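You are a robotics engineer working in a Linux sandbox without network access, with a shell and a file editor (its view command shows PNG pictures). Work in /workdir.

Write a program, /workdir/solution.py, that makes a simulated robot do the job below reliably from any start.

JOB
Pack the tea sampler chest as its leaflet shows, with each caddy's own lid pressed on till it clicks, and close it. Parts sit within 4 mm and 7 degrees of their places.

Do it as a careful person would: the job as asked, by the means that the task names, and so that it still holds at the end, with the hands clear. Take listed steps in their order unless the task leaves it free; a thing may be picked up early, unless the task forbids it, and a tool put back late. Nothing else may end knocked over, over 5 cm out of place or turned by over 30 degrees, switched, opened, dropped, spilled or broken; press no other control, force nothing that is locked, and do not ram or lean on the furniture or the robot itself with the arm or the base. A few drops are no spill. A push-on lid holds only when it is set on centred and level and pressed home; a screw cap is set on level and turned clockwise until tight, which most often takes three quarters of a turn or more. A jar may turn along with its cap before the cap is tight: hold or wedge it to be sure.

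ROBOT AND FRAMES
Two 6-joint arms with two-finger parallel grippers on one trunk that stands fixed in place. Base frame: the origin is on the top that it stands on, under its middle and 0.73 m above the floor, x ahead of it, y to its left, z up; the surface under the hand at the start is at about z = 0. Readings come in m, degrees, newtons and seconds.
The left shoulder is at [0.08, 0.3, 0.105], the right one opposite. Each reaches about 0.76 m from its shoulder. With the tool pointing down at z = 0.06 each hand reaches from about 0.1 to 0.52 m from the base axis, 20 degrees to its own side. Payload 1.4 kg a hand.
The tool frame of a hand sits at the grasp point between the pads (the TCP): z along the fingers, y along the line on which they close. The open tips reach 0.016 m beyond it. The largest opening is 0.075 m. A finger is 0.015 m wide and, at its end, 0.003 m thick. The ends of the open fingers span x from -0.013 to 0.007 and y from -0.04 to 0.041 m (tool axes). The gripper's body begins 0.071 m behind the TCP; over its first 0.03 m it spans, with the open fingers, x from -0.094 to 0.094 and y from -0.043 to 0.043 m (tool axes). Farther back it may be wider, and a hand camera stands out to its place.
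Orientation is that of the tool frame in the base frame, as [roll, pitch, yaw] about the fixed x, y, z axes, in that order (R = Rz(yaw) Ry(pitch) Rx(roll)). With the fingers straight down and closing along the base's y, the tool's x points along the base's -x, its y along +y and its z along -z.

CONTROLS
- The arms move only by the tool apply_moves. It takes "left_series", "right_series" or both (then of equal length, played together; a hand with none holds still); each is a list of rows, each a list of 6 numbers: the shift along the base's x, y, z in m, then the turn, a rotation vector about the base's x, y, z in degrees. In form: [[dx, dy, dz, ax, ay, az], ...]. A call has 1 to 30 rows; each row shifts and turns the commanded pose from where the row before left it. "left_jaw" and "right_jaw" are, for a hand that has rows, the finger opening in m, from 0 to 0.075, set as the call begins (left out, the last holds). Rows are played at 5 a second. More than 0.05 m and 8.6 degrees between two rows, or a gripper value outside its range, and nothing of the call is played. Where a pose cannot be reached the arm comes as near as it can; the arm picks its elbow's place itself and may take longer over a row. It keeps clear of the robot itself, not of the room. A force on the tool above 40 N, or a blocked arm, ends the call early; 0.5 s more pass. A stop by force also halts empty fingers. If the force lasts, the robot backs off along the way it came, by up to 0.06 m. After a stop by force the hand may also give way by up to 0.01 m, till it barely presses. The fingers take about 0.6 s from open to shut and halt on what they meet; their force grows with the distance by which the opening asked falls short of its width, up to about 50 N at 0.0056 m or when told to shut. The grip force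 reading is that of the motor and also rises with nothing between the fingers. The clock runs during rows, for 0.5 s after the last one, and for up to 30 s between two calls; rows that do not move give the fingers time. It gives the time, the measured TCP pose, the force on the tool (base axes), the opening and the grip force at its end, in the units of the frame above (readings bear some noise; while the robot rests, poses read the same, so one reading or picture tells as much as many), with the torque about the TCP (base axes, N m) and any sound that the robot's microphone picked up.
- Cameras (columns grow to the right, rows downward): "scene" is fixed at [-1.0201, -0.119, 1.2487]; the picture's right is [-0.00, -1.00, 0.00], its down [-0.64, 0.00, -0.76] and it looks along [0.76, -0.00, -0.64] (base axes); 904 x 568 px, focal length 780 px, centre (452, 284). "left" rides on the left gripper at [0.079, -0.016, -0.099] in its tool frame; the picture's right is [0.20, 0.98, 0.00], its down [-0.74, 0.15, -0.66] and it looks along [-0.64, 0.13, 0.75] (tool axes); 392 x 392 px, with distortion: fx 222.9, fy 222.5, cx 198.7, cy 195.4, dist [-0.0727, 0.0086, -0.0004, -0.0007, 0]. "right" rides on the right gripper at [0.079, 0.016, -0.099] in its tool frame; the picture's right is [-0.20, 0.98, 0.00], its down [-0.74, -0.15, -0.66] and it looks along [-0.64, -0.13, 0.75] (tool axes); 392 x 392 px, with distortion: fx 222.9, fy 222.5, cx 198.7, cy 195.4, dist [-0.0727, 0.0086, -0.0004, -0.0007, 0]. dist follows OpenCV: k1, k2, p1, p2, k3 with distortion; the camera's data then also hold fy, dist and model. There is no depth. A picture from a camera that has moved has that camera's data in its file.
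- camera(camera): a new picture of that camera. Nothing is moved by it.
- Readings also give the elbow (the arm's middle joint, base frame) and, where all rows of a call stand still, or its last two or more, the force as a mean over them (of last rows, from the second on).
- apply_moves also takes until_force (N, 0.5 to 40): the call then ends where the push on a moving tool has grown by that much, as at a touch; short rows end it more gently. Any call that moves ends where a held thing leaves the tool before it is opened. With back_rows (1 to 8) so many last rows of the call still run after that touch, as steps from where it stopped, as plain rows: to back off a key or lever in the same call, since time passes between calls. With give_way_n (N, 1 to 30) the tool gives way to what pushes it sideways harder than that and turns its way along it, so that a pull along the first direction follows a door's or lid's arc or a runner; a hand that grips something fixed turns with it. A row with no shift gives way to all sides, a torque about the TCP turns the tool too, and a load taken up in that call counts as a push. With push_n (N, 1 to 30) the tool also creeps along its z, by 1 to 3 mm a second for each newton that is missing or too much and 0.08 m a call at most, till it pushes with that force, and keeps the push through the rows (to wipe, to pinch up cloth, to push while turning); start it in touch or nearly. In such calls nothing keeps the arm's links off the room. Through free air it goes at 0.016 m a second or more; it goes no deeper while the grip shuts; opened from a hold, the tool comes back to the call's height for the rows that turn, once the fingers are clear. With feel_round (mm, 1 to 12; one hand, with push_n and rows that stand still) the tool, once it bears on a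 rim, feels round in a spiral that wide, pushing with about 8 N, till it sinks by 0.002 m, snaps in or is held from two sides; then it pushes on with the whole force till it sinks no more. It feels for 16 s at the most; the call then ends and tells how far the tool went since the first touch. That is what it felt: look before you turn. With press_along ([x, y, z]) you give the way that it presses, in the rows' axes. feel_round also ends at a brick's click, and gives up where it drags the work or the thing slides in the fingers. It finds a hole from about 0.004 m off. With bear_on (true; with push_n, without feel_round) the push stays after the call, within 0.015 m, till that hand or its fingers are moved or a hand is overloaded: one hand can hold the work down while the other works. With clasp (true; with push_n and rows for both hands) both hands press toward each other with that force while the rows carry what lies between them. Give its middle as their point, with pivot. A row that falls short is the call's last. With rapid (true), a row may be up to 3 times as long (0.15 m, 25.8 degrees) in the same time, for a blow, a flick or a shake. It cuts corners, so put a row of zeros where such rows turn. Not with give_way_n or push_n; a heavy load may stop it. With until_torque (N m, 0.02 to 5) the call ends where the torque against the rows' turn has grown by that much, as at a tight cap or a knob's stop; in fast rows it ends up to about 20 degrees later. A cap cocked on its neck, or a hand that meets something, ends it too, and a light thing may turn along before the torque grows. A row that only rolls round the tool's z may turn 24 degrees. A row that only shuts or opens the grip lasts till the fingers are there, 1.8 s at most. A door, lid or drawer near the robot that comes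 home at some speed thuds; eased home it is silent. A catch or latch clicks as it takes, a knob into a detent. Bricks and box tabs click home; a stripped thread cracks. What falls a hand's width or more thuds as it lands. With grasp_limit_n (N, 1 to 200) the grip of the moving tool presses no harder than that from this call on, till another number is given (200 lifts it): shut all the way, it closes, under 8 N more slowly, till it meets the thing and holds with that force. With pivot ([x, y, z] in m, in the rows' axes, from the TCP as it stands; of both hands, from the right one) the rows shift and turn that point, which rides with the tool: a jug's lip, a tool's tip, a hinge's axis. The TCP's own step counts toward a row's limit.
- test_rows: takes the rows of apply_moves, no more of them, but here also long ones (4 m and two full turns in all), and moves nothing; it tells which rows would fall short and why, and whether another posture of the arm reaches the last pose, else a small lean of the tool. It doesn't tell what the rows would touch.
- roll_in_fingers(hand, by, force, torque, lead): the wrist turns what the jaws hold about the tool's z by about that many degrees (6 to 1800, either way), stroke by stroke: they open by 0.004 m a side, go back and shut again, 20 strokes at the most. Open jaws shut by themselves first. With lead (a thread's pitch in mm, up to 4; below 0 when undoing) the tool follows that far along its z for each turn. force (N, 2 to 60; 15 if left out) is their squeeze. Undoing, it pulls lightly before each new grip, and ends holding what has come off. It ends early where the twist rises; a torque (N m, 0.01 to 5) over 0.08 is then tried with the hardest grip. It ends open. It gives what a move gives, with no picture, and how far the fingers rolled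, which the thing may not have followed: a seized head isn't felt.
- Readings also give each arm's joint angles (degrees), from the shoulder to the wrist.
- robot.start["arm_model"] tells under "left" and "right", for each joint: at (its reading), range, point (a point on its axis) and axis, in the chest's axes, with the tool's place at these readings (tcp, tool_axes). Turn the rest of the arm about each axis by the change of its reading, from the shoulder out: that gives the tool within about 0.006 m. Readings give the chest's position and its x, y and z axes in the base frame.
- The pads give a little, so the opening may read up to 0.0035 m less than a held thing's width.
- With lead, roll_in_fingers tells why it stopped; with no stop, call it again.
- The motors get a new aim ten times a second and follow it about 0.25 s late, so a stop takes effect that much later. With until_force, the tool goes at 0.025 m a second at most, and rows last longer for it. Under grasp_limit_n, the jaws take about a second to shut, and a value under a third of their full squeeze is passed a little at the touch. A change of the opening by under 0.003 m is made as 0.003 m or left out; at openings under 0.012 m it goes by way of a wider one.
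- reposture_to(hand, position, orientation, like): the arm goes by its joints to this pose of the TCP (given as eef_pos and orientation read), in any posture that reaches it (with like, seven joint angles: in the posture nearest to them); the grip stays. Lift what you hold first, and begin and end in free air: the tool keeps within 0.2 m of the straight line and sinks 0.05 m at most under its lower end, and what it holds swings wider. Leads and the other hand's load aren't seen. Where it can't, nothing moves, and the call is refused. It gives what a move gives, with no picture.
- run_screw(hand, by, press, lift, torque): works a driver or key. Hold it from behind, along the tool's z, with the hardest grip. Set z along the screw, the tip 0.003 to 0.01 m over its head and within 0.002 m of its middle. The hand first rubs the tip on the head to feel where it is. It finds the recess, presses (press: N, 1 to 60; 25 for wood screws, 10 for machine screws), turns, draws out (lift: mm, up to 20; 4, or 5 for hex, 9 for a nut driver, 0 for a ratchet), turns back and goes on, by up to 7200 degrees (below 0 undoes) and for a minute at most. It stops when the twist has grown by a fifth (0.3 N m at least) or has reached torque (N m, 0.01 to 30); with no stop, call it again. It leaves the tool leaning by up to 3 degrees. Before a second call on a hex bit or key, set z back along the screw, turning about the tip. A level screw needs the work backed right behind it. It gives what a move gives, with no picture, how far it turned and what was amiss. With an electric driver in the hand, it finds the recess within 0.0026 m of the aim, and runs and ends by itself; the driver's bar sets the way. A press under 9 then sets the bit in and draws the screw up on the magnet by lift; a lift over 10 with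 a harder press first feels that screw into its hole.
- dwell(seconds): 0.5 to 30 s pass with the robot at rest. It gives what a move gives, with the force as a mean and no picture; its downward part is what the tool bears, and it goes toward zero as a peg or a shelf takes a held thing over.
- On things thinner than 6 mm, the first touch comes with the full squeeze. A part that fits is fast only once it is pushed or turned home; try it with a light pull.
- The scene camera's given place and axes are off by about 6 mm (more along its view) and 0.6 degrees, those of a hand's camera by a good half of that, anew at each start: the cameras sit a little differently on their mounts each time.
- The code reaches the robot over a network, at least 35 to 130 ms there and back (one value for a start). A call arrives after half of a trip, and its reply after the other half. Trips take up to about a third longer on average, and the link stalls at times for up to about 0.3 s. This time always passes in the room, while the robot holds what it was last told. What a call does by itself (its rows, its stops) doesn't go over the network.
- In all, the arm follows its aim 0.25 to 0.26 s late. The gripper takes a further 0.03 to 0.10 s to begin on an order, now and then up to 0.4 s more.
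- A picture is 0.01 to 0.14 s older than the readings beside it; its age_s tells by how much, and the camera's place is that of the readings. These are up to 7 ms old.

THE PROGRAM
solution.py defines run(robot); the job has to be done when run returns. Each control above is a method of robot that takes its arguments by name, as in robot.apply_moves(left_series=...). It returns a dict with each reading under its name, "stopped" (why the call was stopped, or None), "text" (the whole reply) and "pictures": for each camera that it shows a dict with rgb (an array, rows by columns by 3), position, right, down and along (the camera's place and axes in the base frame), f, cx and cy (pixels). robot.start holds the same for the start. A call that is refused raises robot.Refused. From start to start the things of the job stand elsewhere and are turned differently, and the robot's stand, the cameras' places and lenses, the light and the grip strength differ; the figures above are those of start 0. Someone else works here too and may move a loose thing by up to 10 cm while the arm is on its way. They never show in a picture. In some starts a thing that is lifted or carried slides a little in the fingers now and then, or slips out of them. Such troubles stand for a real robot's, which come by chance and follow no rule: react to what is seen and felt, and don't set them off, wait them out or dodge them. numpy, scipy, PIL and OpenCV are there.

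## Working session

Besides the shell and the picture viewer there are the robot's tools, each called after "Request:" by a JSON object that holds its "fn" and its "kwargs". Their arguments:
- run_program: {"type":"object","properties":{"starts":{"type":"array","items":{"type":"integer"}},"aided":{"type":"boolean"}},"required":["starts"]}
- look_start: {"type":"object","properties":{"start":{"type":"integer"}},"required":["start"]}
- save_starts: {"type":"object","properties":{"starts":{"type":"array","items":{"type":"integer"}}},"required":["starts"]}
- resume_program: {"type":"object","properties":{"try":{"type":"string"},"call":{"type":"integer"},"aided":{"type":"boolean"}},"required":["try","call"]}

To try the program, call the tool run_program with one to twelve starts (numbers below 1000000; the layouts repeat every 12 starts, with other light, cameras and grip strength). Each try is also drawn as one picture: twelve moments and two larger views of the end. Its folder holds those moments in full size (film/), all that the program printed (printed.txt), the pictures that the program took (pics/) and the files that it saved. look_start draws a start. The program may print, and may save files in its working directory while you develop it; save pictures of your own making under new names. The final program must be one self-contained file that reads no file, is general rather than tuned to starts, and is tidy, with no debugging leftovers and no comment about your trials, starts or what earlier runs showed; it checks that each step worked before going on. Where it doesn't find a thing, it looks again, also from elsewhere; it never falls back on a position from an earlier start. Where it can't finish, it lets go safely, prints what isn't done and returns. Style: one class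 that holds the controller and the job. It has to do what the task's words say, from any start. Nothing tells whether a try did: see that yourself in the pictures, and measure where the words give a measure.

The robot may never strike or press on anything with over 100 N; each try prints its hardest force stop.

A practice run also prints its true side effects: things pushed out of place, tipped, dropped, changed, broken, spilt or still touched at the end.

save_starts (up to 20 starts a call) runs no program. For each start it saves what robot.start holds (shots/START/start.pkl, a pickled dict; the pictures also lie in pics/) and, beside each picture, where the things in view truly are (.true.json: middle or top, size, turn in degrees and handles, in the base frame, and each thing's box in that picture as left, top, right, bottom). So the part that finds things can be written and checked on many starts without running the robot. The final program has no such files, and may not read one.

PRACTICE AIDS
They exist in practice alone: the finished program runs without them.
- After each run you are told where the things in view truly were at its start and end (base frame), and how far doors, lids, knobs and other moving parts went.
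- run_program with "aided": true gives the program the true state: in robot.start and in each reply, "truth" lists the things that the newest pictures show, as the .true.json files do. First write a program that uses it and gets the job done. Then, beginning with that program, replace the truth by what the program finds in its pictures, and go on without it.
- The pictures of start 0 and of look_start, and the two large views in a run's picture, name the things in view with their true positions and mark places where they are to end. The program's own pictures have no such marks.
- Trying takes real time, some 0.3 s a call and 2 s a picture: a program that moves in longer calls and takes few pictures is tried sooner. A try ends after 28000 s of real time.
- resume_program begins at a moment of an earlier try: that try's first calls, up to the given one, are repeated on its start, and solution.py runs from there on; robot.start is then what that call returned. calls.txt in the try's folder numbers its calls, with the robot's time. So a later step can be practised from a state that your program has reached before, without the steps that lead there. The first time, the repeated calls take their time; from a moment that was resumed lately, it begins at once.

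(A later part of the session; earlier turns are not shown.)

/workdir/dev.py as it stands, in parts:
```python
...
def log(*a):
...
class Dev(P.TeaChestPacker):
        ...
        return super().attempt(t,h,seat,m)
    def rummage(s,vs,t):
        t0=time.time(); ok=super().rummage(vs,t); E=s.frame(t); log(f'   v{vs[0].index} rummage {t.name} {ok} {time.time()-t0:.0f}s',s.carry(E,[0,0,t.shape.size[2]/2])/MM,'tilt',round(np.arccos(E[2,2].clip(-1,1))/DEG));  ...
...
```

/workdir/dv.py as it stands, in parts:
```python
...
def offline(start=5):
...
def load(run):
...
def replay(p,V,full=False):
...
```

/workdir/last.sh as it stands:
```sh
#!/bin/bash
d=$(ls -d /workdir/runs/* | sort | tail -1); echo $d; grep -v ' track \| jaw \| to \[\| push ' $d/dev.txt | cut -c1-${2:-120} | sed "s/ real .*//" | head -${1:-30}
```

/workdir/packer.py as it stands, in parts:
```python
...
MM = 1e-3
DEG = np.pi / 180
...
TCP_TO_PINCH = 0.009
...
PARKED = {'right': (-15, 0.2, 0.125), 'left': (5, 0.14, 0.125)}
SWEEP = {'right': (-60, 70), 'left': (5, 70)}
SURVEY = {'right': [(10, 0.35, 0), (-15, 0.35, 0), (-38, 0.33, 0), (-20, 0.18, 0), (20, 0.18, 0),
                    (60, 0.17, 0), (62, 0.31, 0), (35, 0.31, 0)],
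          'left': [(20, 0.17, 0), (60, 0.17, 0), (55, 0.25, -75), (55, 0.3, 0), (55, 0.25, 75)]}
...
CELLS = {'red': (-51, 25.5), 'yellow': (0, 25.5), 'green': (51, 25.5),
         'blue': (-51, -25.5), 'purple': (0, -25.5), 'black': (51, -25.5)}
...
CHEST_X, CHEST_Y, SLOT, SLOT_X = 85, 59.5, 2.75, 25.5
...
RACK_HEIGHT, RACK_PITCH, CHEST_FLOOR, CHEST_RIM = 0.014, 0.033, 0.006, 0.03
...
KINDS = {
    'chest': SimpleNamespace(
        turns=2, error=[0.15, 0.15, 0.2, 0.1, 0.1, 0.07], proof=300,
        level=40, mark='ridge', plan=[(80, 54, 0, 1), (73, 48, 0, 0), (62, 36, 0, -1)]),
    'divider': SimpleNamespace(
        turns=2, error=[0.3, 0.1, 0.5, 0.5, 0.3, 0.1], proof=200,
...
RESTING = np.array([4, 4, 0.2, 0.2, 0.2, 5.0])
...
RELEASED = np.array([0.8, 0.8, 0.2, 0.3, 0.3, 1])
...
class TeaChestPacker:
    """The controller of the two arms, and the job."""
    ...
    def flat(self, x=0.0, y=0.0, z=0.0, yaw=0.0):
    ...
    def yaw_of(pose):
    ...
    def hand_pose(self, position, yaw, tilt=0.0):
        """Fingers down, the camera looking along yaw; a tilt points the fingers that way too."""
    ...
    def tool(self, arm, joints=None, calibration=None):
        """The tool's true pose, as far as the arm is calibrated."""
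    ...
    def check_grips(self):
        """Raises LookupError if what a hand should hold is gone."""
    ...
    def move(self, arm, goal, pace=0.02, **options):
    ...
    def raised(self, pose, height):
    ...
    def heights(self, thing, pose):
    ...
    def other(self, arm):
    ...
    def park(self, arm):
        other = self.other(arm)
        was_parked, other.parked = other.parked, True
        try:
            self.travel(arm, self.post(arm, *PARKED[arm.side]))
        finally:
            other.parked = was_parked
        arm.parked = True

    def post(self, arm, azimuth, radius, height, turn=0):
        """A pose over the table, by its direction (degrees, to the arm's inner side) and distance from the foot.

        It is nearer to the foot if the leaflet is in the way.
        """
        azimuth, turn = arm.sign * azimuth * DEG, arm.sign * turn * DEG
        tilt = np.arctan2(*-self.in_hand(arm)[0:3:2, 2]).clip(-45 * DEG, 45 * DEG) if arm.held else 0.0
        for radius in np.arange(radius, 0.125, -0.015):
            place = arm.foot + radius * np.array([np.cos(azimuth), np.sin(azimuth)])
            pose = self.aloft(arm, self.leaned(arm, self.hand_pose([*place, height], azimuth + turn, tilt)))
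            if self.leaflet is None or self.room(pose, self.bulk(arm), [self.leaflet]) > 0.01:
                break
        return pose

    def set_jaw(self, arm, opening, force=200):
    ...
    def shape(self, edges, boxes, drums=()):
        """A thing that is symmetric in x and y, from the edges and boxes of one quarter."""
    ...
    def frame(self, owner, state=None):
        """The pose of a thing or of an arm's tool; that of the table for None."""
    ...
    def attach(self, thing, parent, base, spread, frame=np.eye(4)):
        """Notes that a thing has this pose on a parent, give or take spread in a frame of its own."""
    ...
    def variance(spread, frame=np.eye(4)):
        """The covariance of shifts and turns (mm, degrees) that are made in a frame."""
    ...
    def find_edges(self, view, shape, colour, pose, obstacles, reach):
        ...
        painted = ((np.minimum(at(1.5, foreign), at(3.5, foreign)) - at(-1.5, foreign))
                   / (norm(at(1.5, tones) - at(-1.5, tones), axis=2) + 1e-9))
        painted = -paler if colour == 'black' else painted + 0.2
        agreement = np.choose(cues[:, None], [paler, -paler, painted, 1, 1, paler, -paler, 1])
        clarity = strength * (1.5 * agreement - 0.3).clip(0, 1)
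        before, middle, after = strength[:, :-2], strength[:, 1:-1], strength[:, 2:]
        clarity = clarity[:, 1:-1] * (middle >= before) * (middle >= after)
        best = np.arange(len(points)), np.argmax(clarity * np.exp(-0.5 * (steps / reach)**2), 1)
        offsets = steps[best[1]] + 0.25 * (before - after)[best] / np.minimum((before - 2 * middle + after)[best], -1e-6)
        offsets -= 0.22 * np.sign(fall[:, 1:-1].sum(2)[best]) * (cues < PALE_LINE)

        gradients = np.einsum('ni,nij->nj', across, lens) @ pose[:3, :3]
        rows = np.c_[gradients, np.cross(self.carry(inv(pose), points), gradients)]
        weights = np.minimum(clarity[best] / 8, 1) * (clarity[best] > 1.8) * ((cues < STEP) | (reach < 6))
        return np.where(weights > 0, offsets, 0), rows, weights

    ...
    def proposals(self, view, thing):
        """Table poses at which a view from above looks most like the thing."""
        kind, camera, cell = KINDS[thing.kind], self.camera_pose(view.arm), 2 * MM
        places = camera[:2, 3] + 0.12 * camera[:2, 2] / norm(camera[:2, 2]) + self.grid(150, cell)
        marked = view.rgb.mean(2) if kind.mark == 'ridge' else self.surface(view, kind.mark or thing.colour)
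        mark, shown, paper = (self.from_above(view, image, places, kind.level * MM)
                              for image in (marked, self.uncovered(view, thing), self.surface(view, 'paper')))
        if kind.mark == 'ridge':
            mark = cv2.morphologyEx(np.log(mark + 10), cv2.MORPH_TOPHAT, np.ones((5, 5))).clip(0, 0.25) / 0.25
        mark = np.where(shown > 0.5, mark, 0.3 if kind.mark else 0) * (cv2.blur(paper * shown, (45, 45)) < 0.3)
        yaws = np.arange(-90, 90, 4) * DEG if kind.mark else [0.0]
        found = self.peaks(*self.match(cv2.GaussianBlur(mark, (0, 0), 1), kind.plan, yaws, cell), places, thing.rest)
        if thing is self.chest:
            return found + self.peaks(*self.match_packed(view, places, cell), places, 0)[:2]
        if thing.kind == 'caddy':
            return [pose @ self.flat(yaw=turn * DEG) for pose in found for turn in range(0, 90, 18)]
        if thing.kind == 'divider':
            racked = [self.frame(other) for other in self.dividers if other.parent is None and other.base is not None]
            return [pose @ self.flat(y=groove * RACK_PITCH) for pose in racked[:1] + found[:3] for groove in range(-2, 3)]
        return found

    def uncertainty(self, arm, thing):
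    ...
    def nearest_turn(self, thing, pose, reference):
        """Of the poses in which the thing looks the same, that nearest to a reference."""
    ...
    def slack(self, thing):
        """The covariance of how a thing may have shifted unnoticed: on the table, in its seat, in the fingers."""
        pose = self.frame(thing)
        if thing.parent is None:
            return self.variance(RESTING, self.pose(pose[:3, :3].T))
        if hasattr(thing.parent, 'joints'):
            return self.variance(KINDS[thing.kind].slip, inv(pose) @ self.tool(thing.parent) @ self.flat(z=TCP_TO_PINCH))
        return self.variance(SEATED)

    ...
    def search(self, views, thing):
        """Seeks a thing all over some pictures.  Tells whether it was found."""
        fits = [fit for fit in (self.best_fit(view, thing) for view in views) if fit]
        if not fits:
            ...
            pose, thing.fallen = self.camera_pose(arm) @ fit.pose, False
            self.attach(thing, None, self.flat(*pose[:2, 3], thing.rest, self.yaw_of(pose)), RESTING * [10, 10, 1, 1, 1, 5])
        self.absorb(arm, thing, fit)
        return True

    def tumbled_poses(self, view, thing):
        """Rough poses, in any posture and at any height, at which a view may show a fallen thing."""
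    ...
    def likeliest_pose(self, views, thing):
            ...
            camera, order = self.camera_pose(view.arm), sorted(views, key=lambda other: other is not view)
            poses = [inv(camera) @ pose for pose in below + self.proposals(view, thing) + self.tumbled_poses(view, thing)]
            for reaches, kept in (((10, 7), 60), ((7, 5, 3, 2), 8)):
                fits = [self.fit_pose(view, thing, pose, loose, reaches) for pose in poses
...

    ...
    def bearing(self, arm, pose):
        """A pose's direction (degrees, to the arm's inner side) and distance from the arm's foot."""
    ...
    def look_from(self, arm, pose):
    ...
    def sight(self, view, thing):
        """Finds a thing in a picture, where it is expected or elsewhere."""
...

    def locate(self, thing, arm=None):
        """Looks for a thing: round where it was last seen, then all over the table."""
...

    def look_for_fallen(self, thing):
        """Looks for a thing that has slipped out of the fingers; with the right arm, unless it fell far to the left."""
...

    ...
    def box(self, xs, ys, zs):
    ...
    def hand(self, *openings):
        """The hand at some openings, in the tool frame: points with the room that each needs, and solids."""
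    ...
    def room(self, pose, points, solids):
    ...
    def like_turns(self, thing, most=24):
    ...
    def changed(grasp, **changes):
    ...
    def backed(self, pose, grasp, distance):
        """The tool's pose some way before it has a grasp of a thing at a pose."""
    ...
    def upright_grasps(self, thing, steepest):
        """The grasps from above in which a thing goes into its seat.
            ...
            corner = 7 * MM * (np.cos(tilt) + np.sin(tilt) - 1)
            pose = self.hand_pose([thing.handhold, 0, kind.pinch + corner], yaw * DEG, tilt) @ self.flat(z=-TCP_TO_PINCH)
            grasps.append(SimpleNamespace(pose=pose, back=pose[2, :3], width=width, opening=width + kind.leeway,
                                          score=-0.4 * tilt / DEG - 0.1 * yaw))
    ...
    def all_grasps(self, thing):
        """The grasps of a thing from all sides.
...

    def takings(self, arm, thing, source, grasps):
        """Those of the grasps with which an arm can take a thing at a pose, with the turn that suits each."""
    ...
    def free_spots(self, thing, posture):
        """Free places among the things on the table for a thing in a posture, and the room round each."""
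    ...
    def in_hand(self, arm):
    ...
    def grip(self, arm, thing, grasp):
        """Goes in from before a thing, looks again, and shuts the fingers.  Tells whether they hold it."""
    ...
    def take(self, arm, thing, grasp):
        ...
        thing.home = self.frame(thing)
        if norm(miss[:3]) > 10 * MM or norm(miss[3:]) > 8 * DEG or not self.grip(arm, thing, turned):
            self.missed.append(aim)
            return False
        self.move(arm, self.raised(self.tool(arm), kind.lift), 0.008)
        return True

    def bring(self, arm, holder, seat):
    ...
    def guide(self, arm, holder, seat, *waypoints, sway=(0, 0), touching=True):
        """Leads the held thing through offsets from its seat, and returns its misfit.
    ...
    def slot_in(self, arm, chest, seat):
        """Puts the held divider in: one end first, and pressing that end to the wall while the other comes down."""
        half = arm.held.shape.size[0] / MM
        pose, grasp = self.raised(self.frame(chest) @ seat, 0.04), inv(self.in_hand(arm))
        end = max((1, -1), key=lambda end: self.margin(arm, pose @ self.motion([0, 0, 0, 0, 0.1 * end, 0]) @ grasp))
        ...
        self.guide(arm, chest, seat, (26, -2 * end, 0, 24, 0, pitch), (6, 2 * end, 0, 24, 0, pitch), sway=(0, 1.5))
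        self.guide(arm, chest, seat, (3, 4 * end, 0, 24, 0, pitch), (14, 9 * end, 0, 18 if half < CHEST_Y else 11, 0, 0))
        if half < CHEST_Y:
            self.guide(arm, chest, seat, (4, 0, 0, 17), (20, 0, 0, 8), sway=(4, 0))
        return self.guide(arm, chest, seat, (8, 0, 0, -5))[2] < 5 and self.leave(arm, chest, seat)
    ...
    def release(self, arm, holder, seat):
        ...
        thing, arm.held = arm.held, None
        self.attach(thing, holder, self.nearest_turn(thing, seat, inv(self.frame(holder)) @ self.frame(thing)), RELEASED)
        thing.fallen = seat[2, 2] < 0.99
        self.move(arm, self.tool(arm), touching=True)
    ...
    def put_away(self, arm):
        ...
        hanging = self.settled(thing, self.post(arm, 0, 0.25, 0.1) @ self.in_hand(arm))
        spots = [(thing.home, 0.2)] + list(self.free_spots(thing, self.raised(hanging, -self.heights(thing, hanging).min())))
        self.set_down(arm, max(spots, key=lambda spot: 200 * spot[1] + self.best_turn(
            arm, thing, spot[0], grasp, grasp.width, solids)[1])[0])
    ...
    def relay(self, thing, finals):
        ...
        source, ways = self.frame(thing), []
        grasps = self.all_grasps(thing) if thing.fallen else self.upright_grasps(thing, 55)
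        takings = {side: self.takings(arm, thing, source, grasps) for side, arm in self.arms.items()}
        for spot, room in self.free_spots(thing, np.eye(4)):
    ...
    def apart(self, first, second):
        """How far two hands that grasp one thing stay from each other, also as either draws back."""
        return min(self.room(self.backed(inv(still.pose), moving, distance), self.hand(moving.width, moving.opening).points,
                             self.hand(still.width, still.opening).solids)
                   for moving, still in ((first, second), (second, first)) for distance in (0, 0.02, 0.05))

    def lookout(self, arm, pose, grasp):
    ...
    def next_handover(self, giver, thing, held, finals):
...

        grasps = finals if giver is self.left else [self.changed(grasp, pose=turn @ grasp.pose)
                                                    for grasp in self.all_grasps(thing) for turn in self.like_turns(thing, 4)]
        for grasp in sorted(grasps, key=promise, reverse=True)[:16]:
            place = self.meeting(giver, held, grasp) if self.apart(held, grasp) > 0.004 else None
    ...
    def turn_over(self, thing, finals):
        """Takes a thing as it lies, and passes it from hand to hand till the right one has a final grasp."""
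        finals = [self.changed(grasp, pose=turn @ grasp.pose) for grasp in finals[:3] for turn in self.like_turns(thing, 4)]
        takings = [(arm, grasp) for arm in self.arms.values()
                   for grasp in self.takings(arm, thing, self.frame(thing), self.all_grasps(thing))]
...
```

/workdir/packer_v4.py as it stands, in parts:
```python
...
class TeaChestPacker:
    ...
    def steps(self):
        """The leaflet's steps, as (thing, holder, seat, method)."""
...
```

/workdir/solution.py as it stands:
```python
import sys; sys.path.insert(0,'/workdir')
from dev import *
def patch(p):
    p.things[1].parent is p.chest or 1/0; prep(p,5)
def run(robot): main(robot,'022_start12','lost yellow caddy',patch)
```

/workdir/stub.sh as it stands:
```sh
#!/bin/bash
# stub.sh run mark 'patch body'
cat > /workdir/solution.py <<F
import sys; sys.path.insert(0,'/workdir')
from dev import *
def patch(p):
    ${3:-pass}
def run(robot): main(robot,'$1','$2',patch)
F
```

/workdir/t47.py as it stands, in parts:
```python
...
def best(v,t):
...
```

```bash
cd /workdir && python - <<'E'
s=open('packer.py').read()
def rep(a,b):
    global s
    assert s.count(a)==1,(a,s.count(a)); s=s.replace(a,b)
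rep('''        offsets = steps[best[1]] + 0.25 * (before - after)[best] / np.minimum((before - 2 * middle + after)[best], -1e-6)
''','''        bend = np.minimum((before - 2 * middle + after)[best], -1e-6)
        offsets = steps[best[1]] + 0.25 * (before - after)[best] / bend
''')
rep('''            return [pose @ self.flat(y=groove * RACK_PITCH) for pose in racked[:1] + found[:3] for groove in range(-2, 3)]
''','''            return [pose @ self.flat(y=groove * RACK_PITCH)
                    for pose in racked[:1] + found[:3] for groove in range(-2, 3)]
''')
rep('''            return self.variance(KINDS[thing.kind].slip, inv(pose) @ self.tool(thing.parent) @ self.flat(z=TCP_TO_PINCH))
''','''            pinch = inv(pose) @ self.tool(thing.parent) @ self.flat(z=TCP_TO_PINCH)
            return self.variance(KINDS[thing.kind].slip, pinch)
''')
rep('''            self.attach(thing, None, self.flat(*pose[:2, 3], thing.rest, self.yaw_of(pose)), RESTING * [10, 10, 1, 1, 1, 5])
''','''            upright = self.flat(*pose[:2, 3], thing.rest, self.yaw_of(pose))
            self.attach(thing, None, upright, RESTING * [10, 10, 1, 1, 1, 5])
''')
rep('''            poses = [inv(camera) @ pose for pose in below + self.proposals(view, thing) + self.tumbled_poses(view, thing)]
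''','''            poses = inv(camera) @ (below + self.proposals(view, thing) + self.tumbled_poses(view, thing))
''')
rep('''        other = self.other(arm)
        solids = self.fixtures + [self.box((-100, 100), (-100, 100), (-250, 15)) @ inv(self.post(other, *PARKED[other.side]))]
''','''        parked = self.post(self.other(arm), *PARKED[self.other(arm).side])
        solids = self.fixtures + [self.box((-100, 100), (-100, 100), (-250, 15)) @ inv(parked)]
''')
rep('''            pose = self.hand_pose([thing.handhold, 0, kind.pinch + corner], yaw * DEG, tilt) @ self.flat(z=-TCP_TO_PINCH)
''','''            pinch = self.hand_pose([thing.handhold, 0, kind.pinch + corner], yaw * DEG, tilt)
            pose = pinch @ self.flat(z=-TCP_TO_PINCH)
''')
rep('''        self.guide(arm, chest, seat, (3, 4 * end, 0, 24, 0, pitch), (14, 9 * end, 0, 18 if half < CHEST_Y else 11, 0, 0))
        if half < CHEST_Y:
''','''        self.guide(arm, chest, seat, (3, 4 * end, 0, 24, 0, pitch), (14, 9 * end, 0, 18 if crossing else 11, 0, 0))
        if crossing:
''')
rep('''        half = arm.held.shape.size[0] / MM
''','''        half, crossing = arm.held.shape.size[0] / MM, arm.held is not self.dividers[0]
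''')
rep('''        self.attach(thing, holder, self.nearest_turn(thing, seat, inv(self.frame(holder)) @ self.frame(thing)), RELEASED)
''','''        seated = self.nearest_turn(thing, seat, inv(self.frame(holder)) @ self.frame(thing))
        self.attach(thing, holder, seated, RELEASED)
''')
rep('''        spots = [(thing.home, 0.2)] + list(self.free_spots(thing, self.raised(hanging, -self.heights(thing, hanging).min())))
''','''        posture = self.raised(hanging, -self.heights(thing, hanging).min())
        spots = [(thing.home, 0.2), *self.free_spots(thing, posture)]
''')
rep('''        return min(self.room(self.backed(inv(still.pose), moving, distance), self.hand(moving.width, moving.opening).points,
                             self.hand(still.width, still.opening).solids)
''','''        return min(self.room(self.backed(inv(still.pose), moving, distance),
                             self.hand(moving.width, moving.opening).points,
                             self.hand(still.width, still.opening).solids)
''')
rep('''        grasps = finals if giver is self.left else [self.changed(grasp, pose=turn @ grasp.pose)
                                                    for grasp in self.all_grasps(thing) for turn in self.like_turns(thing, 4)]
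''','''        grasps = finals if giver is self.left else self.turned_grasps(thing, self.all_grasps(thing))
''')
rep('''        finals = [self.changed(grasp, pose=turn @ grasp.pose) for grasp in finals[:3] for turn in self.like_turns(thing, 4)]
''','''        finals = self.turned_grasps(thing, finals[:3])
''')
rep('''    def takings(self, arm''','''    def turned_grasps(self, thing, grasps):
        """The grasps in each of up to four like turns of the thing."""
        return [self.changed(grasp, pose=turn @ grasp.pose) for grasp in grasps for turn in self.like_turns(thing, 4)]

    def takings(self, arm''')
open('packer.py','w').write(s)

d=open('dev.py').read()
d=d.replace('''    def rummage(s,vs,t):''','''    chaos=None
    def play_rows(s,arm,commands,**k):
        t=arm.held; by=[f.name for f in traceback.extract_stack()[-5:-1]]
        if s.chaos and t is not None and s.chaos.get(t.name,0)>0 and ('bring' in by or ('take' in by and s.rng.random()<.15)) and len(commands)>4:
            s.chaos[t.name]-=1; i=s.rng.integers(2,len(commands)); super().play_rows(arm,commands[:i],**k); log('  CHAOS',t.name,i,len(commands))
            P.TeaChestPacker.set_jaw(s,arm,arm.grasp.width+.003); P.TeaChestPacker.set_jaw(s,arm,0.0); s.check_grips(); return super().play_rows(arm,commands[i:],**k)
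        return super().play_rows(arm,commands,**k)
    def rummage(s,vs,t):''')
d+='''def chaos(p,caddies=2,cover=1,lids=0,dividers=0):
    p.rng=r=np.random.default_rng(int(abs(p.robot.start['right_ft_force'][0]*1000+p.robot.start['left_joint angles'][1]*7713))); C=list(CELLS)
    p.chaos={**{c+' caddy':1 for c in r.choice(C,caddies,replace=False)},**{c+' lid':1 for c in r.choice(C,lids,replace=False)},'chest lid':int(r.random()<cover),str(r.choice(['long divider','short divider'])):int(r.random()<dividers)}
'''
open('dev.py','w').write(d)
E
awk 'length>120{print FNR": "$0}' packer.py; python -m pyflakes packer.py 2>&1 | head; ./stub.sh x x "chaos(p,2,.7,1,.3)"
```

```text
python3.13: No module named pyflakes
```

Request:
{"fn": "run_program", "kwargs": {"starts": [84,85,86,89,90,91], "aided": true}}

```text
start 84: the program ran to its end; ended at 933 s after 452 calls; force stops 0; side effects: none; picture: runs/037_start84/film.png
truly, at the start (base frame, m): sampler chest middle [0.371, -0.062, 0.02], turned -41.0 degrees; long divider middle [0.165, -0.124, 0.022], turned -34.0 degrees; short divider middle [0.129, -0.179, 0.022], turned -34.0 degrees; short divider middle [0.147, -0.152, 0.022], turned -34.0 degrees; small red caddy middle [0.266, 0.162, 0.028], turned -49.0 degrees; small yellow caddy middle [0.19, -0.031, 0.028], turned -11.0 degrees; small green caddy middle [0.294, 0.274, 0.028], turned -24.0 degrees; small blue caddy middle [0.111, 0.056, 0.028], turned -30.0 degrees; small purple caddy middle [0.352, 0.111, 0.028], turned -18.0 degrees; small black caddy middle [0.198, 0.104, 0.028], turned -68.0 degrees; glazed chest lid middle [0.554, -0.183, 0.033], turned -46.0 degrees; red caddy lid middle [0.345, -0.343, 0.007],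 turned -75.0 degrees; yellow caddy lid middle [0.483, -0.359, 0.007], turned -24.0 degrees; green caddy lid middle [0.387, -0.244, 0.007], turned -30.0 degrees; blue caddy lid middle [0.495, -0.269, 0.007], turned -34.0 degrees; purple caddy lid middle [0.42, -0.307, 0.007], turned -62.0 degrees
truly, at the end (base frame, m): sampler chest middle [0.369, -0.059, 0.02], turned -42.0 degrees; long divider middle [0.369, -0.059, 0.023], turned 138.0 degrees; short divider middle [0.388, -0.076, 0.023], turned -132.0 degrees; short divider middle [0.35, -0.042, 0.023], turned -132.0 degrees; small red caddy middle [0.347, -0.005, 0.034], turned -42.0 degrees; small yellow caddy middle [0.387, -0.04, 0.034], turned -45.0 degrees; small green caddy middle [0.423, -0.075, 0.034], turned -42.0 degrees; small blue caddy middle [0.313, -0.045, 0.034], turned 139.0 degrees; small purple caddy middle [0.351, -0.079, 0.034], turned -41.0 degrees; small black caddy middle [0.39, -0.113, 0.034], turned -42.0 degrees; glazed chest lid middle [0.457, -0.058, 0.061], turned -56.0 degrees; red caddy lid middle [0.347, -0.005, 0.059], turned 79.0 degrees; yellow caddy lid middle [0.387, -0.04, 0.059], turned 6.0 degrees; green caddy lid middle [0.423, -0.075, 0.059], turned -11.0 degrees; blue caddy lid middle [0.313, -0.045, 0.059], turned -46.0 degrees; purple caddy lid middle [0.351, -0.079, 0.059], turned -57.0 degrees
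Trouble: the blue caddy slipped out of the fingers.
Trouble: the green caddy slipped out of the fingers.
Trouble: the yellow lid slipped out of the fingers.
Trouble: the chest lid slipped out of the fingers.
Trouble: locate limit.
FAILED

start 85: the program ran to its end; ended at 901 s after 440 calls; force stops 0; side effects: none; picture: runs/037_start85/film.png
truly, at the start (base frame, m): sampler chest middle [0.338, -0.225, 0.02], turned -34.0 degrees; long divider middle [0.135, -0.098, 0.022], turned -20.0 degrees; short divider middle [0.113, -0.16, 0.022], turned -20.0 degrees; short divider middle [0.124, -0.129, 0.022], turned -20.0 degrees; small red caddy middle [0.283, 0.019, 0.028], turned -53.0 degrees; small yellow caddy middle [0.266, -0.093, 0.028], turned -12.0 degrees; small green caddy middle [0.262, 0.113, 0.028], turned -23.0 degrees; small blue caddy middle [0.163, 0.075, 0.028], turned -67.0 degrees; small purple caddy middle [0.403, -0.096, 0.028], turned -25.0 degrees; small black caddy middle [0.207, -0.018, 0.028], turned -30.0 degrees; glazed chest lid middle [0.577, -0.327, 0.033], turned -47.0 degrees; red caddy lid middle [0.386, -0.559, 0.007], turned -17.0 degrees; yellow caddy lid middle [0.483, -0.501, 0.007], turned -23.0 degrees; green caddy lid middle [0.308, -0.437, 0.007], turned -20.0 degrees; blue caddy lid middle [0.472, -0.397, 0.007], turned -53.0 degrees; purple caddy lid middle [0.402, -0.464, 0.007], turned -52.0 degrees
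truly, at the end (base frame, m): sampler chest middle [0.336, -0.225, 0.02], turned -34.0 degrees; short divider middle [0.314, -0.211, 0.023], turned -124.0 degrees; small red caddy middle [0.306, -0.176, 0.034], turned 56.0 degrees; small yellow caddy middle [0.348, -0.205, 0.034], turned -34.0 degrees; small green caddy middle [0.391, -0.232, 0.034], turned -124.0 degrees; small purple caddy middle [0.32, -0.246, 0.034], turned 56.0 degrees; small black caddy middle [0.364, -0.274, 0.034], turned -123.0 degrees; glazed chest lid middle [0.334, -0.225, 0.063], turned -34.0 degrees; yellow caddy lid middle [0.348, -0.205, 0.059], turned -57.0 degrees; green caddy lid middle [0.391, -0.232, 0.059], turned 22.0 degrees; blue caddy lid middle [0.277, -0.218, 0.059], turned 49.0 degrees; purple caddy lid middle [0.32, -0.246, 0.059], turned -49.0 degrees; black caddy lid middle [0.364, -0.274, 0.059], turned -72.0 degrees; divider rack middle [0.123, -0.131, 0.007], turned -19.0 degrees; tall water glass middle [-0.057, 0.156, 0.044], turned -45.0 degrees; leaflet middle [0.558, -0.039, 0.133], turned -43.0 degrees
Trouble: the red caddy slipped out of the fingers.
Trouble: the red caddy slipped out of the fingers.
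Trouble: the blue caddy slipped out of the fingers.
Trouble: the green caddy slipped out of the fingers.
Trouble: the purple lid slipped out of the fingers.
The chest is packed and closed.
done 16

start 86: the program ran to its end; ended at 942 s after 483 calls; force stops 0; side effects: none; picture: runs/037_start86/film.png
truly, at the start (base frame, m): sampler chest middle [0.345, -0.195, 0.02], turned -52.0 degrees; long divider middle [0.145, -0.108, 0.022], turned -41.0 degrees; short divider middle [0.102, -0.158, 0.022], turned -41.0 degrees; short divider middle [0.124, -0.133, 0.022], turned -41.0 degrees; small red caddy middle [0.249, 0.012, 0.028], turned -47.0 degrees; small yellow caddy middle [0.242, -0.088, 0.028], turned -44.0 degrees; small green caddy middle [0.102, 0.07, 0.028], turned -69.0 degrees; small blue caddy middle [0.196, 0.062, 0.028], turned -54.0 degrees; small purple caddy middle [0.349, -0.026, 0.028], turned -67.0 degrees; small black caddy middle [0.175, -0.02, 0.028], turned -50.0 degrees; glazed chest lid middle [0.621, -0.347, 0.033], turned -57.0 degrees; red caddy lid middle [0.429, -0.553, 0.007], turned -20.0 degrees; yellow caddy lid middle [0.531, -0.471, 0.007], turned -46.0 degrees; green caddy lid middle [0.257, -0.411, 0.007], turned -22.0 degrees; blue caddy lid middle [0.491, -0.405, 0.007], turned -17.0 degrees; purple caddy lid middle [0.355, -0.45, 0.007], turned -28.0 degrees
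truly, at the end (base frame, m): sampler chest middle [0.306, -0.237, 0.02], turned -41.0 degrees; long divider middle [0.306, -0.237, 0.023], turned 139.0 degrees; short divider middle [0.325, -0.254, 0.023], turned -131.0 degrees; short divider middle [0.287, -0.221, 0.023], turned -131.0 degrees; small red caddy middle [0.284, -0.184, 0.034], turned -130.0 degrees; small yellow caddy middle [0.322, -0.219, 0.034], turned -40.0 degrees; small green caddy middle [0.36, -0.25, 0.034], turned 138.0 degrees; small blue caddy middle [0.249, -0.223, 0.034], turned -42.0 degrees; small purple caddy middle [0.288, -0.256, 0.034], turned 49.0 degrees; small black caddy middle [0.328, -0.29, 0.034], turned -131.0 degrees; glazed chest lid middle [0.306, -0.237, 0.063], turned -42.0 degrees; red caddy lid middle [0.284, -0.184, 0.059], turned -16.0 degrees; yellow caddy lid middle [0.322, -0.219, 0.059], turned -9.0 degrees; green caddy lid middle [0.36, -0.25, 0.059], turned 11.0 degrees; blue caddy lid middle [0.249, -0.223, 0.059], turned -27.0 degrees; purple caddy lid middle [0.288, -0.256, 0.059], turned 6.0 degrees
Trouble: the long divider slipped out of the fingers.
Trouble: the green caddy slipped out of the fingers.
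Trouble: the blue caddy slipped out of the fingers.
Trouble: the yellow lid slipped out of the fingers.
Trouble: the chest lid slipped out of the fingers.
The chest is packed and closed.
done 16

start 89: the program ran to its end; ended at 206 s after 97 calls; force stops 0; side effects: none; picture: runs/037_start89/film.png
truly, at the start (base frame, m): sampler chest middle [0.337, -0.238, 0.02], turned -54.0 degrees; long divider middle [0.177, -0.116, 0.022], turned -62.0 degrees; short divider middle [0.119, -0.148, 0.022], turned -62.0 degrees; short divider middle [0.148, -0.132, 0.022], turned -62.0 degrees; small red caddy middle [0.281, 0.021, 0.028], turned -49.0 degrees; small yellow caddy middle [0.259, -0.084, 0.028], turned -42.0 degrees; small green caddy middle [0.248, 0.142, 0.028], turned -60.0 degrees; small blue caddy middle [0.164, 0.076, 0.028], turned -27.0 degrees; small purple caddy middle [0.359, -0.104, 0.028], turned -47.0 degrees; small black caddy middle [0.222, -0.028, 0.028], turned -36.0 degrees; glazed chest lid middle [0.573, -0.334, 0.033], turned -52.0 degrees; red caddy lid middle [0.404, -0.515, 0.007], turned -78.0 degrees; yellow caddy lid middle [0.538, -0.476, 0.007], turned -51.0 degrees; green caddy lid middle [0.344, -0.425, 0.007], turned -62.0 degrees; blue caddy lid middle [0.479, -0.404, 0.007], turned -53.0 degrees; purple caddy lid middle [0.44, -0.45, 0.007], turned -52.0 degrees
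truly, at the end (base frame, m): sampler chest middle [0.357, -0.236, 0.02], turned -63.0 degrees; long divider middle [0.23, -0.125, 0.002], turned -75.0 degrees; short divider middle [0.107, -0.135, 0.022], turned -72.0 degrees; short divider middle [0.139, -0.123, 0.022], turned -72.0 degrees; small red caddy middle [0.281, 0.021, 0.028], turned -49.0 degrees; small yellow caddy middle [0.274, -0.079, 0.028], turned -33.0 degrees; small green caddy middle [0.248, 0.142, 0.028], turned -60.0 degrees; small blue caddy middle [0.164, 0.076, 0.028], turned -27.0 degrees; small purple caddy middle [0.361, -0.101, 0.028], turned -42.0 degrees; small black caddy middle [0.226, -0.019, 0.028], turned -24.0 degrees; glazed chest lid middle [0.573, -0.334, 0.033], turned -52.0 degrees; red caddy lid middle [0.404, -0.515, 0.007], turned -78.0 degrees; yellow caddy lid middle [0.538, -0.476, 0.007], turned -51.0 degrees; green caddy lid middle [0.344, -0.425, 0.007], turned -62.0 degrees; blue caddy lid middle [0.479, -0.404, 0.007], turned -53.0 degrees; purple caddy lid middle [0.44, -0.45, 0.007], turned -52.0 degrees
Trouble: the long divider slipped out of the fingers.
Trouble: the long divider is out of reach.
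FAILED

start 90: the program ran to its end; ended at 911 s after 477 calls; force stops 0; side effects: none; picture: runs/037_start90/film.png
truly, at the start (base frame, m): sampler chest middle [0.376, -0.215, 0.02], turned -59.0 degrees; long divider middle [0.171, -0.104, 0.022], turned -37.0 degrees; short divider middle [0.131, -0.156, 0.022], turned -37.0 degrees; short divider middle [0.151, -0.13, 0.022], turned -37.0 degrees; small red caddy middle [0.309, 0.057, 0.028], turned -38.0 degrees; small yellow caddy middle [0.295, -0.054, 0.028], turned -37.0 degrees; small green caddy middle [0.236, 0.158, 0.028], turned -44.0 degrees; small blue caddy middle [0.133, 0.036, 0.028], turned -12.0 degrees; small purple caddy middle [0.428, -0.055, 0.028], turned -46.0 degrees; small black caddy middle [0.204, -0.003, 0.028], turned -70.0 degrees; glazed chest lid middle [0.623, -0.298, 0.033], turned -50.0 degrees; red caddy lid middle [0.439, -0.485, 0.007], turned -9.0 degrees; yellow caddy lid middle [0.53, -0.503, 0.007], turned -33.0 degrees; green caddy lid middle [0.28, -0.373, 0.007], turned -59.0 degrees; blue caddy lid middle [0.413, -0.383, 0.007], turned -55.0 degrees; purple caddy lid middle [0.549, -0.396, 0.007], turned -19.0 degrees
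truly, at the end (base frame, m): sampler chest middle [0.37, -0.212, 0.02], turned -59.0 degrees; short divider middle [0.383, -0.233, 0.023], turned -149.0 degrees; short divider middle [0.357, -0.19, 0.023], turned -149.0 degrees; small red caddy middle [0.364, -0.155, 0.034], turned -59.0 degrees; small yellow caddy middle [0.391, -0.199, 0.034], turned -59.0 degrees; small green caddy middle [0.417, -0.243, 0.034], turned -59.0 degrees; small purple caddy middle [0.347, -0.224, 0.034], turned -60.0 degrees; small black caddy middle [0.374, -0.269, 0.034], turned -60.0 degrees; glazed chest lid middle [0.369, -0.211, 0.063], turned -59.0 degrees; yellow caddy lid middle [0.391, -0.199, 0.059], turned -3.0 degrees; green caddy lid middle [0.417, -0.243, 0.059], turned 1.0 degrees; blue caddy lid middle [0.322, -0.181, 0.059], turned -24.0 degrees; purple caddy lid middle [0.347, -0.224, 0.059], turned -18.0 degrees; black caddy lid middle [0.374, -0.269, 0.059], turned -75.0 degrees; tall water glass middle [-0.021, 0.191, 0.044], turned -45.0 degrees; divider rack middle [0.151, -0.13, 0.007], turned -37.0 degrees
Trouble: the purple caddy slipped out of the fingers.
Trouble: the green caddy slipped out of the fingers.
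Trouble: the red lid slipped out of the fingers.
Trouble: the chest lid slipped out of the fingers.
The chest is packed and closed.
done 16

start 91: the program ran to its end; ended at 873 s after 438 calls; force stops 0; side effects: none; picture: runs/037_start91/film.png
truly, at the start (base frame, m): sampler chest middle [0.326, -0.148, 0.02], turned -45.0 degrees; long divider middle [0.176, -0.158, 0.022], turned -54.0 degrees; short divider middle [0.123, -0.197, 0.022], turned -54.0 degrees; short divider middle [0.15, -0.178, 0.022], turned -54.0 degrees; small red caddy middle [0.284, 0.106, 0.028], turned -58.0 degrees; small yellow caddy middle [0.268, -0.008, 0.028], turned -48.0 degrees; small green caddy middle [0.211, 0.16, 0.028], turned -33.0 degrees; small blue caddy middle [0.096, 0.089, 0.028], turned -28.0 degrees; small purple caddy middle [0.369, -0.016, 0.028], turned -57.0 degrees; small black caddy middle [0.17, -0.006, 0.028], turned -62.0 degrees; glazed chest lid middle [0.567, -0.247, 0.033], turned -36.0 degrees; red caddy lid middle [0.45, -0.486, 0.007], turned -14.0 degrees; yellow caddy lid middle [0.533, -0.422, 0.007], turned -61.0 degrees; green caddy lid middle [0.259, -0.341, 0.007], turned -22.0 degrees; blue caddy lid middle [0.5, -0.351, 0.007], turned -68.0 degrees; purple caddy lid middle [0.359, -0.329, 0.007], turned -59.0 degrees
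truly, at the end (base frame, m): sampler chest middle [0.322, -0.146, 0.02], turned -46.0 degrees; small red caddy middle [0.303, -0.092, 0.034], turned -136.0 degrees; small yellow caddy middle [0.339, -0.129, 0.034], turned -136.0 degrees; small green caddy middle [0.375, -0.167, 0.034], turned -47.0 degrees; glazed chest lid middle [0.321, -0.146, 0.063], turned -46.0 degrees; red caddy lid middle [0.303, -0.092, 0.059], turned 77.0 degrees; yellow caddy lid middle [0.339, -0.129, 0.059], turned -18.0 degrees; green caddy lid middle [0.375, -0.167, 0.059], turned 21.0 degrees; purple caddy lid middle [0.302, -0.163, 0.059], turned -30.0 degrees; black caddy lid middle [0.339, -0.201, 0.059], turned -53.0 degrees; divider rack middle [0.15, -0.178, 0.007], turned -54.0 degrees; tall water glass middle [-0.057, 0.226, 0.044], turned -45.0 degrees; short brew glass middle [-0.092, 0.106, 0.032], turned -45.0 degrees; drip flask middle [-0.17, 0.17, 0.04], turned -45.0 degrees; leaflet middle [0.554, 0.037, 0.133], turned -46.0 degrees
Trouble: the black caddy slipped out of the fingers.
Trouble: the purple caddy slipped out of the fingers.
Trouble: the red caddy slipped out of the fingers.
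Trouble: the red lid slipped out of the fingers.
The chest is packed and closed.
done 16
```

```bash
cd /workdir; sed -n '/CHAOS chest lid/,$p' runs/037_start84/dev.txt | cut -c1-140 | head -30; echo; sed -n '/CHAOS/,$p' runs/037_start89/dev.txt | cut -c1-140 | head -70
```

```text
  CHAOS chest lid 10 16
  LOST at [452.3 -81.3  98.5]
== lost chest lid call 429 t 856 real 1715 {'camera': 153, 'apply_moves': 1390}
   #431 jaw 70 -> 69.4 0.0
  locate chest lid
   v114 search chest lid False 
   v114 rummage chest lid False 27s [451.4 -81.6  35.4] tilt 2
   TRUE [457. -58.  61.] tilt 35
   v117 search chest lid False 
   v117 rummage chest lid False 3s [451.4 -81.6  35.4] tilt 2
   TRUE [457. -58.  61.] tilt 35
   v120 search chest lid False 
   v120 rummage chest lid False 17s [451.4 -81.6  35.4] tilt 2
   TRUE [457. -58.  61.] tilt 35
FAILED chest lid
FAILED 

  CHAOS long divider 8 26
  LOST at [ 197.3 -138.    88.7]
== lost long divider call 58 t 121 real 256 {'camera': 37, 'apply_moves': 142}
   #60 jaw 70 -> 69.9 0.0
  locate long divider
   v24 search long divider False 
   v24 track long divider True n145 s1.00 e471 [ 0.1  0.1 -0.5  0.5  0.  -0.1]
   v25 track long divider True n129 s1.00 e386 [-0.1 -0.3 -0.1 -0.4 -0.1  0.2]
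   v26 track long divider True n139 s0.97 e384 [-0.1  0.2  0.3  0.   0.  -0. ]
   v24 rummage long divider True 30s [ 208.6 -137.1   17. ] tilt 86
   TRUE [ 217. -133.   17.] tilt 86
  turn_over long divider
  take right long divider w34 o56 score 1 lean 10
   v27 track long divider True n146 s0.97 e675 [-1.3 -0.6 -0.6 -0.2  0.   0. ]
   #74 jaw 0 -> 4.8 43.5
   #75 jaw 56 -> 55.9 0.1
  turn_over long divider
  take right long divider w34 o56 score -8 lean 10
   v28 track long divider False n44 s0.15 e-419 [ 0.  0. -0. -0.  0.  0.]
   #84 jaw 0 -> 4.4 45.3
   #85 jaw 56 -> 55.5 0.0
  turn_over long divider
  take right long divider w34 o56 score -18 lean 10
   v29 track long divider False n57 s0.26 e-214 [ 0. -0.  0. -0.  0. -0.]
   #94 jaw 0 -> 0.0 14.7
   #95 jaw 56 -> 55.9 0.2
  turn_over long divider
FAILED long divider
FAILED 
```

```bash
cd /workdir && cat ov.py | head -20; python - <<'E'
from dv import *
V=load('037_start89'); W=load('037_start84')
ims=[V[i]['pic']['rgb'] for i in (24,27,28)]+[W[i]['pic']['rgb'] for i in (114,115,116)]
im=np.vstack([np.hstack(ims[:3])[:330],np.hstack(ims[3:])[:330]]); cv2.imwrite('v/a.png',im[:,:,::-1])
for i in (26,27,28,29): print(i,[(t['name'][:12],t['centre'],t['yaw'],t['tilt']) for t in V[i]['truth'] if t['name'] in('long divider','divider rack','sampler chest')])
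E
```

```text
# ov.py run scale crop(y0,y1,x0,x1) idx:thingindex,...
from dv import *
import sys
run=sys.argv[1]; sc=float(sys.argv[2]); y0,y1,x0,x1=[int(int(a)*sc) for a in sys.argv[3].split(',')]
V=load(run); p=offline(0); ims=[]; labs=[]
for a in sys.argv[4:]:
    i,_,ts=a.partition(':'); v=replay(p,V[int(i)],True); its=[]
    for t in ts.split(','):
        if t:
            th=p.things[int(t.rstrip('t'))]
            if t.endswith('t'): p.track(v,th)
            its.append((th,None))
    ims.append(overlay(p,v,its,sc)[y0:y1,x0:x1]); labs.append(a)
mont(ims,max(1,min(len(ims),1500//(x1-x0))),1,'v/a.png',labs)
26 [('sampler ches', [0.337, -0.238, 0.02], -54.0, 0), ('long divider', [0.217, -0.133, 0.017], -81.0, 86)]
27 [('sampler ches', [0.337, -0.238, 0.02], -54.0, 0), ('long divider', [0.217, -0.133, 0.017], -81.0, 86)]
28 [('sampler ches', [0.347, -0.238, 0.02], -58.0, 0), ('long divider', [0.226, -0.129, 0.013], -79.0, 134)]
29 [('sampler ches', [0.352, -0.237, 0.02], -60.0, 0), ('long divider', [0.226, -0.128, 0.011], -76.0, 115)]
```

View /workdir/v/a.png

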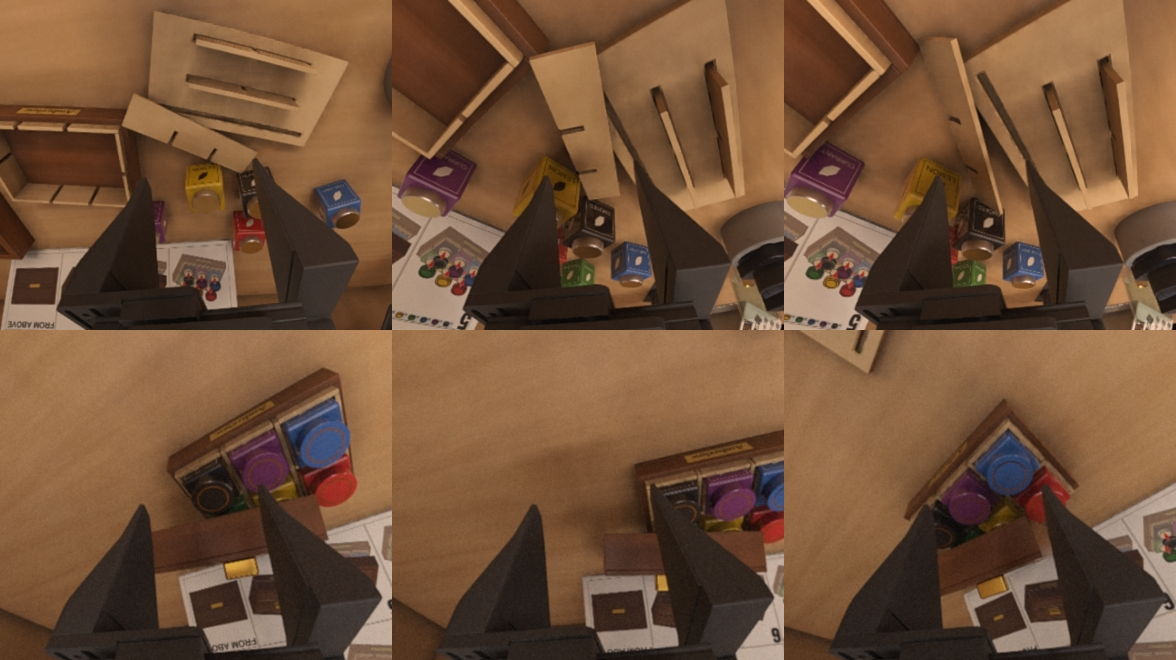

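```bash
cd /workdir && python - <<'E'
s=open('packer.py').read()
def rep(a,b):
    global s
    assert s.count(a)==1,(a,s.count(a)); s=s.replace(a,b)
rep('''    def post(self, arm, azimuth, radius, height, turn=0):''','''    def post(self, arm, azimuth, radius, height, turn=0, tilt=0):''')
rep('''        tilt = np.arctan2(*-self.in_hand(arm)[0:3:2, 2]).clip(-45 * DEG, 45 * DEG) if arm.held else 0.0
''','''        tilt = np.arctan2(*-self.in_hand(arm)[0:3:2, 2]).clip(-45 * DEG, 45 * DEG) if arm.held else tilt * DEG
''')
a=s.index("    def locate(self, thing, arm=None):"); b=s.index("    def look_for_fallen")
s=s[:a]+'''    def viewpoints(self, thing, arm):
        """Arms and posts for finding a thing: round where it was last seen, then all over the table."""
        if arm and thing.base is not None:
            azimuth, radius = self.bearing(arm, self.frame(thing))
            tilt = np.clip(300 * (radius - 0.36), 0, 30)
            for aside, back, turn in ((0, 0.02, 0), (-15, 0.05, 30), (15, 0.05, -30)):
                yield arm, (np.clip(azimuth + aside, *SWEEP[arm.side]), np.clip(radius - back, 0.16, 0.4),
                            0.14 + 1.5 * MM * tilt, turn, tilt)
        for more, tilt in ((0, 0), (-45, 20), (45, 20)):
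            for side, posts in SURVEY.items():
                for azimuth, radius, turn in posts:
                    yield self.arms[side], (azimuth, radius, 0.14, more or turn, tilt)

    def locate(self, thing, arm=None):
        """Looks for a thing till it is found."""
        views = []
        for looker, post in self.viewpoints(thing, arm):
            if self.other(looker).held:
                continue
            views.append(self.look_from(looker, self.post(looker, *post)))
            if not thing.fallen and self.sight(views[-1], thing):
                return
            if len(views) % 3 == 0 and thing.base is not None and thing is not self.chest:
                if self.rummage(views[-3:], thing):
                    return
        raise RuntimeError(f'the {thing.name} cannot be found')

'''+s[b:]
rep('''        grasps = self.all_grasps(thing) if thing.fallen else self.upright_grasps(thing, 55)
''','''        grasps = self.upright_grasps(thing, 55) + (self.all_grasps(thing) if thing.fallen else [])
''')
rep('''        if norm(miss[:3]) > 10 * MM or norm(miss[3:]) > 8 * DEG or not self.grip(arm, thing, turned):
            self.missed.append(aim)
            return False
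        self.move(arm, self.raised(self.tool(arm), kind.lift), 0.008)
        return True
''','''        lined_up = norm(miss[:3]) < 10 * MM and norm(miss[3:]) < 8 * DEG
        if lined_up and self.grip(arm, thing, turned):
            self.move(arm, self.raised(self.tool(arm), kind.lift), 0.008)
            return True
        self.missed.append(aim)
        if lined_up and thing.kind == 'divider':
            self.locate(thing, arm)
        return False
''')
open('packer.py','w').write(s)
E
./stub.sh 037_start84 'lost chest lid' "prep(p,16,calib=False)"
```

```text
(no output)
```

Request:
{"fn": "resume_program", "kwargs": {"try": "037_start84", "call": 429, "aided": true}}

```text
start 84: the program ran to its end; ended at 943 s after 25 calls; force stops 0; side effects: none; picture: runs/038_start84/film.png
truly, at the start (base frame, m): sampler chest middle [0.371, -0.062, 0.02], turned -41.0 degrees; long divider middle [0.165, -0.124, 0.022], turned -34.0 degrees; short divider middle [0.129, -0.179, 0.022], turned -34.0 degrees; short divider middle [0.147, -0.152, 0.022], turned -34.0 degrees; small red caddy middle [0.266, 0.162, 0.028], turned -49.0 degrees; small yellow caddy middle [0.19, -0.031, 0.028], turned -11.0 degrees; small green caddy middle [0.294, 0.274, 0.028], turned -24.0 degrees; small blue caddy middle [0.111, 0.056, 0.028], turned -30.0 degrees; small purple caddy middle [0.352, 0.111, 0.028], turned -18.0 degrees; small black caddy middle [0.198, 0.104, 0.028], turned -68.0 degrees; glazed chest lid middle [0.554, -0.183, 0.033], turned -46.0 degrees; red caddy lid middle [0.345, -0.343, 0.007], turned -75.0 degrees; yellow caddy lid middle [0.483, -0.359, 0.007], turned -24.0 degrees; green caddy lid middle [0.387, -0.244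, 0.007], turned -30.0 degrees; blue caddy lid middle [0.495, -0.269, 0.007], turned -34.0 degrees; purple caddy lid middle [0.42, -0.307, 0.007], turned -62.0 degrees
truly, at the end (base frame, m): sampler chest middle [0.369, -0.059, 0.02], turned -42.0 degrees; long divider middle [0.369, -0.059, 0.023], turned 138.0 degrees; short divider middle [0.388, -0.076, 0.023], turned -132.0 degrees; short divider middle [0.35, -0.042, 0.023], turned -132.0 degrees; small red caddy middle [0.347, -0.005, 0.034], turned -42.0 degrees; small yellow caddy middle [0.387, -0.04, 0.034], turned -45.0 degrees; small green caddy middle [0.423, -0.075, 0.034], turned -42.0 degrees; small blue caddy middle [0.313, -0.045, 0.034], turned 139.0 degrees; small purple caddy middle [0.351, -0.079, 0.034], turned -41.0 degrees; small black caddy middle [0.39, -0.113, 0.034], turned -42.0 degrees; glazed chest lid middle [0.457, -0.058, 0.061], turned -56.0 degrees; red caddy lid middle [0.347, -0.005, 0.059], turned 79.0 degrees; yellow caddy lid middle [0.387, -0.04, 0.059], turned 6.0 degrees; blue caddy lid middle [0.313, -0.045, 0.059], turned -46.0 degrees; purple caddy lid middle [0.351, -0.079, 0.059], turned -57.0 degrees; black caddy lid middle [0.39, -0.113, 0.059], turned -40.0 degrees
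Trouble: locate limit.
FAILED
```

```bash
cd /workdir && ./last.sh
```

```text
/workdir/runs/038_start84
  locate chest lid
   v0 search chest lid False 
   v0 rummage chest lid False 17s [451.4 -81.6  35.4] tilt 2
   TRUE [457. -58.  61.] tilt 35
   v3 search chest lid False 
   v3 rummage chest lid False 15s [451.4 -81.6  35.4] tilt 2
   TRUE [457. -58.  61.] tilt 35
   v6 search chest lid False 
   v6 rummage chest lid False 24s [451.4 -81.6  35.4] tilt 2
   TRUE [457. -58.  61.] tilt 35
FAILED chest lid
FAILED 
```

```bash
cd /workdir && python - <<'E'
from dv import *
V=load('038_start84')
ims=[V[i]['pic']['rgb'] for i in (0,1,2)]
f=sorted(__import__('glob').glob('runs/038_start84/film/*'))[-1]; g=cv2.imread(f)[:,:,::-1]; print(g.shape)
h=g[g.shape[0]//6:g.shape[0]*2//3,g.shape[1]//4:g.shape[1]*3//4]; h=cv2.resize(h,(int(h.shape[1]*330/h.shape[0]),330))
im=np.hstack([np.hstack(ims)[:330],h]); cv2.imwrite('v/a.png',im[:,:,::-1])
p=offline(0)
for i in range(3): v=replay(p,V[i],True); T=p.tool(p.right); print(T[:3,3],T[:3,2])
E
```

```text
(400, 640, 3)
[ 0.4 -0.1  0.2] [ 0.4  0.2 -0.9]
[ 0.4 -0.2  0.2] [ 0.3  0.3 -0.9]
[ 0.3 -0.   0.2] [ 0.4  0.1 -0.9]
```

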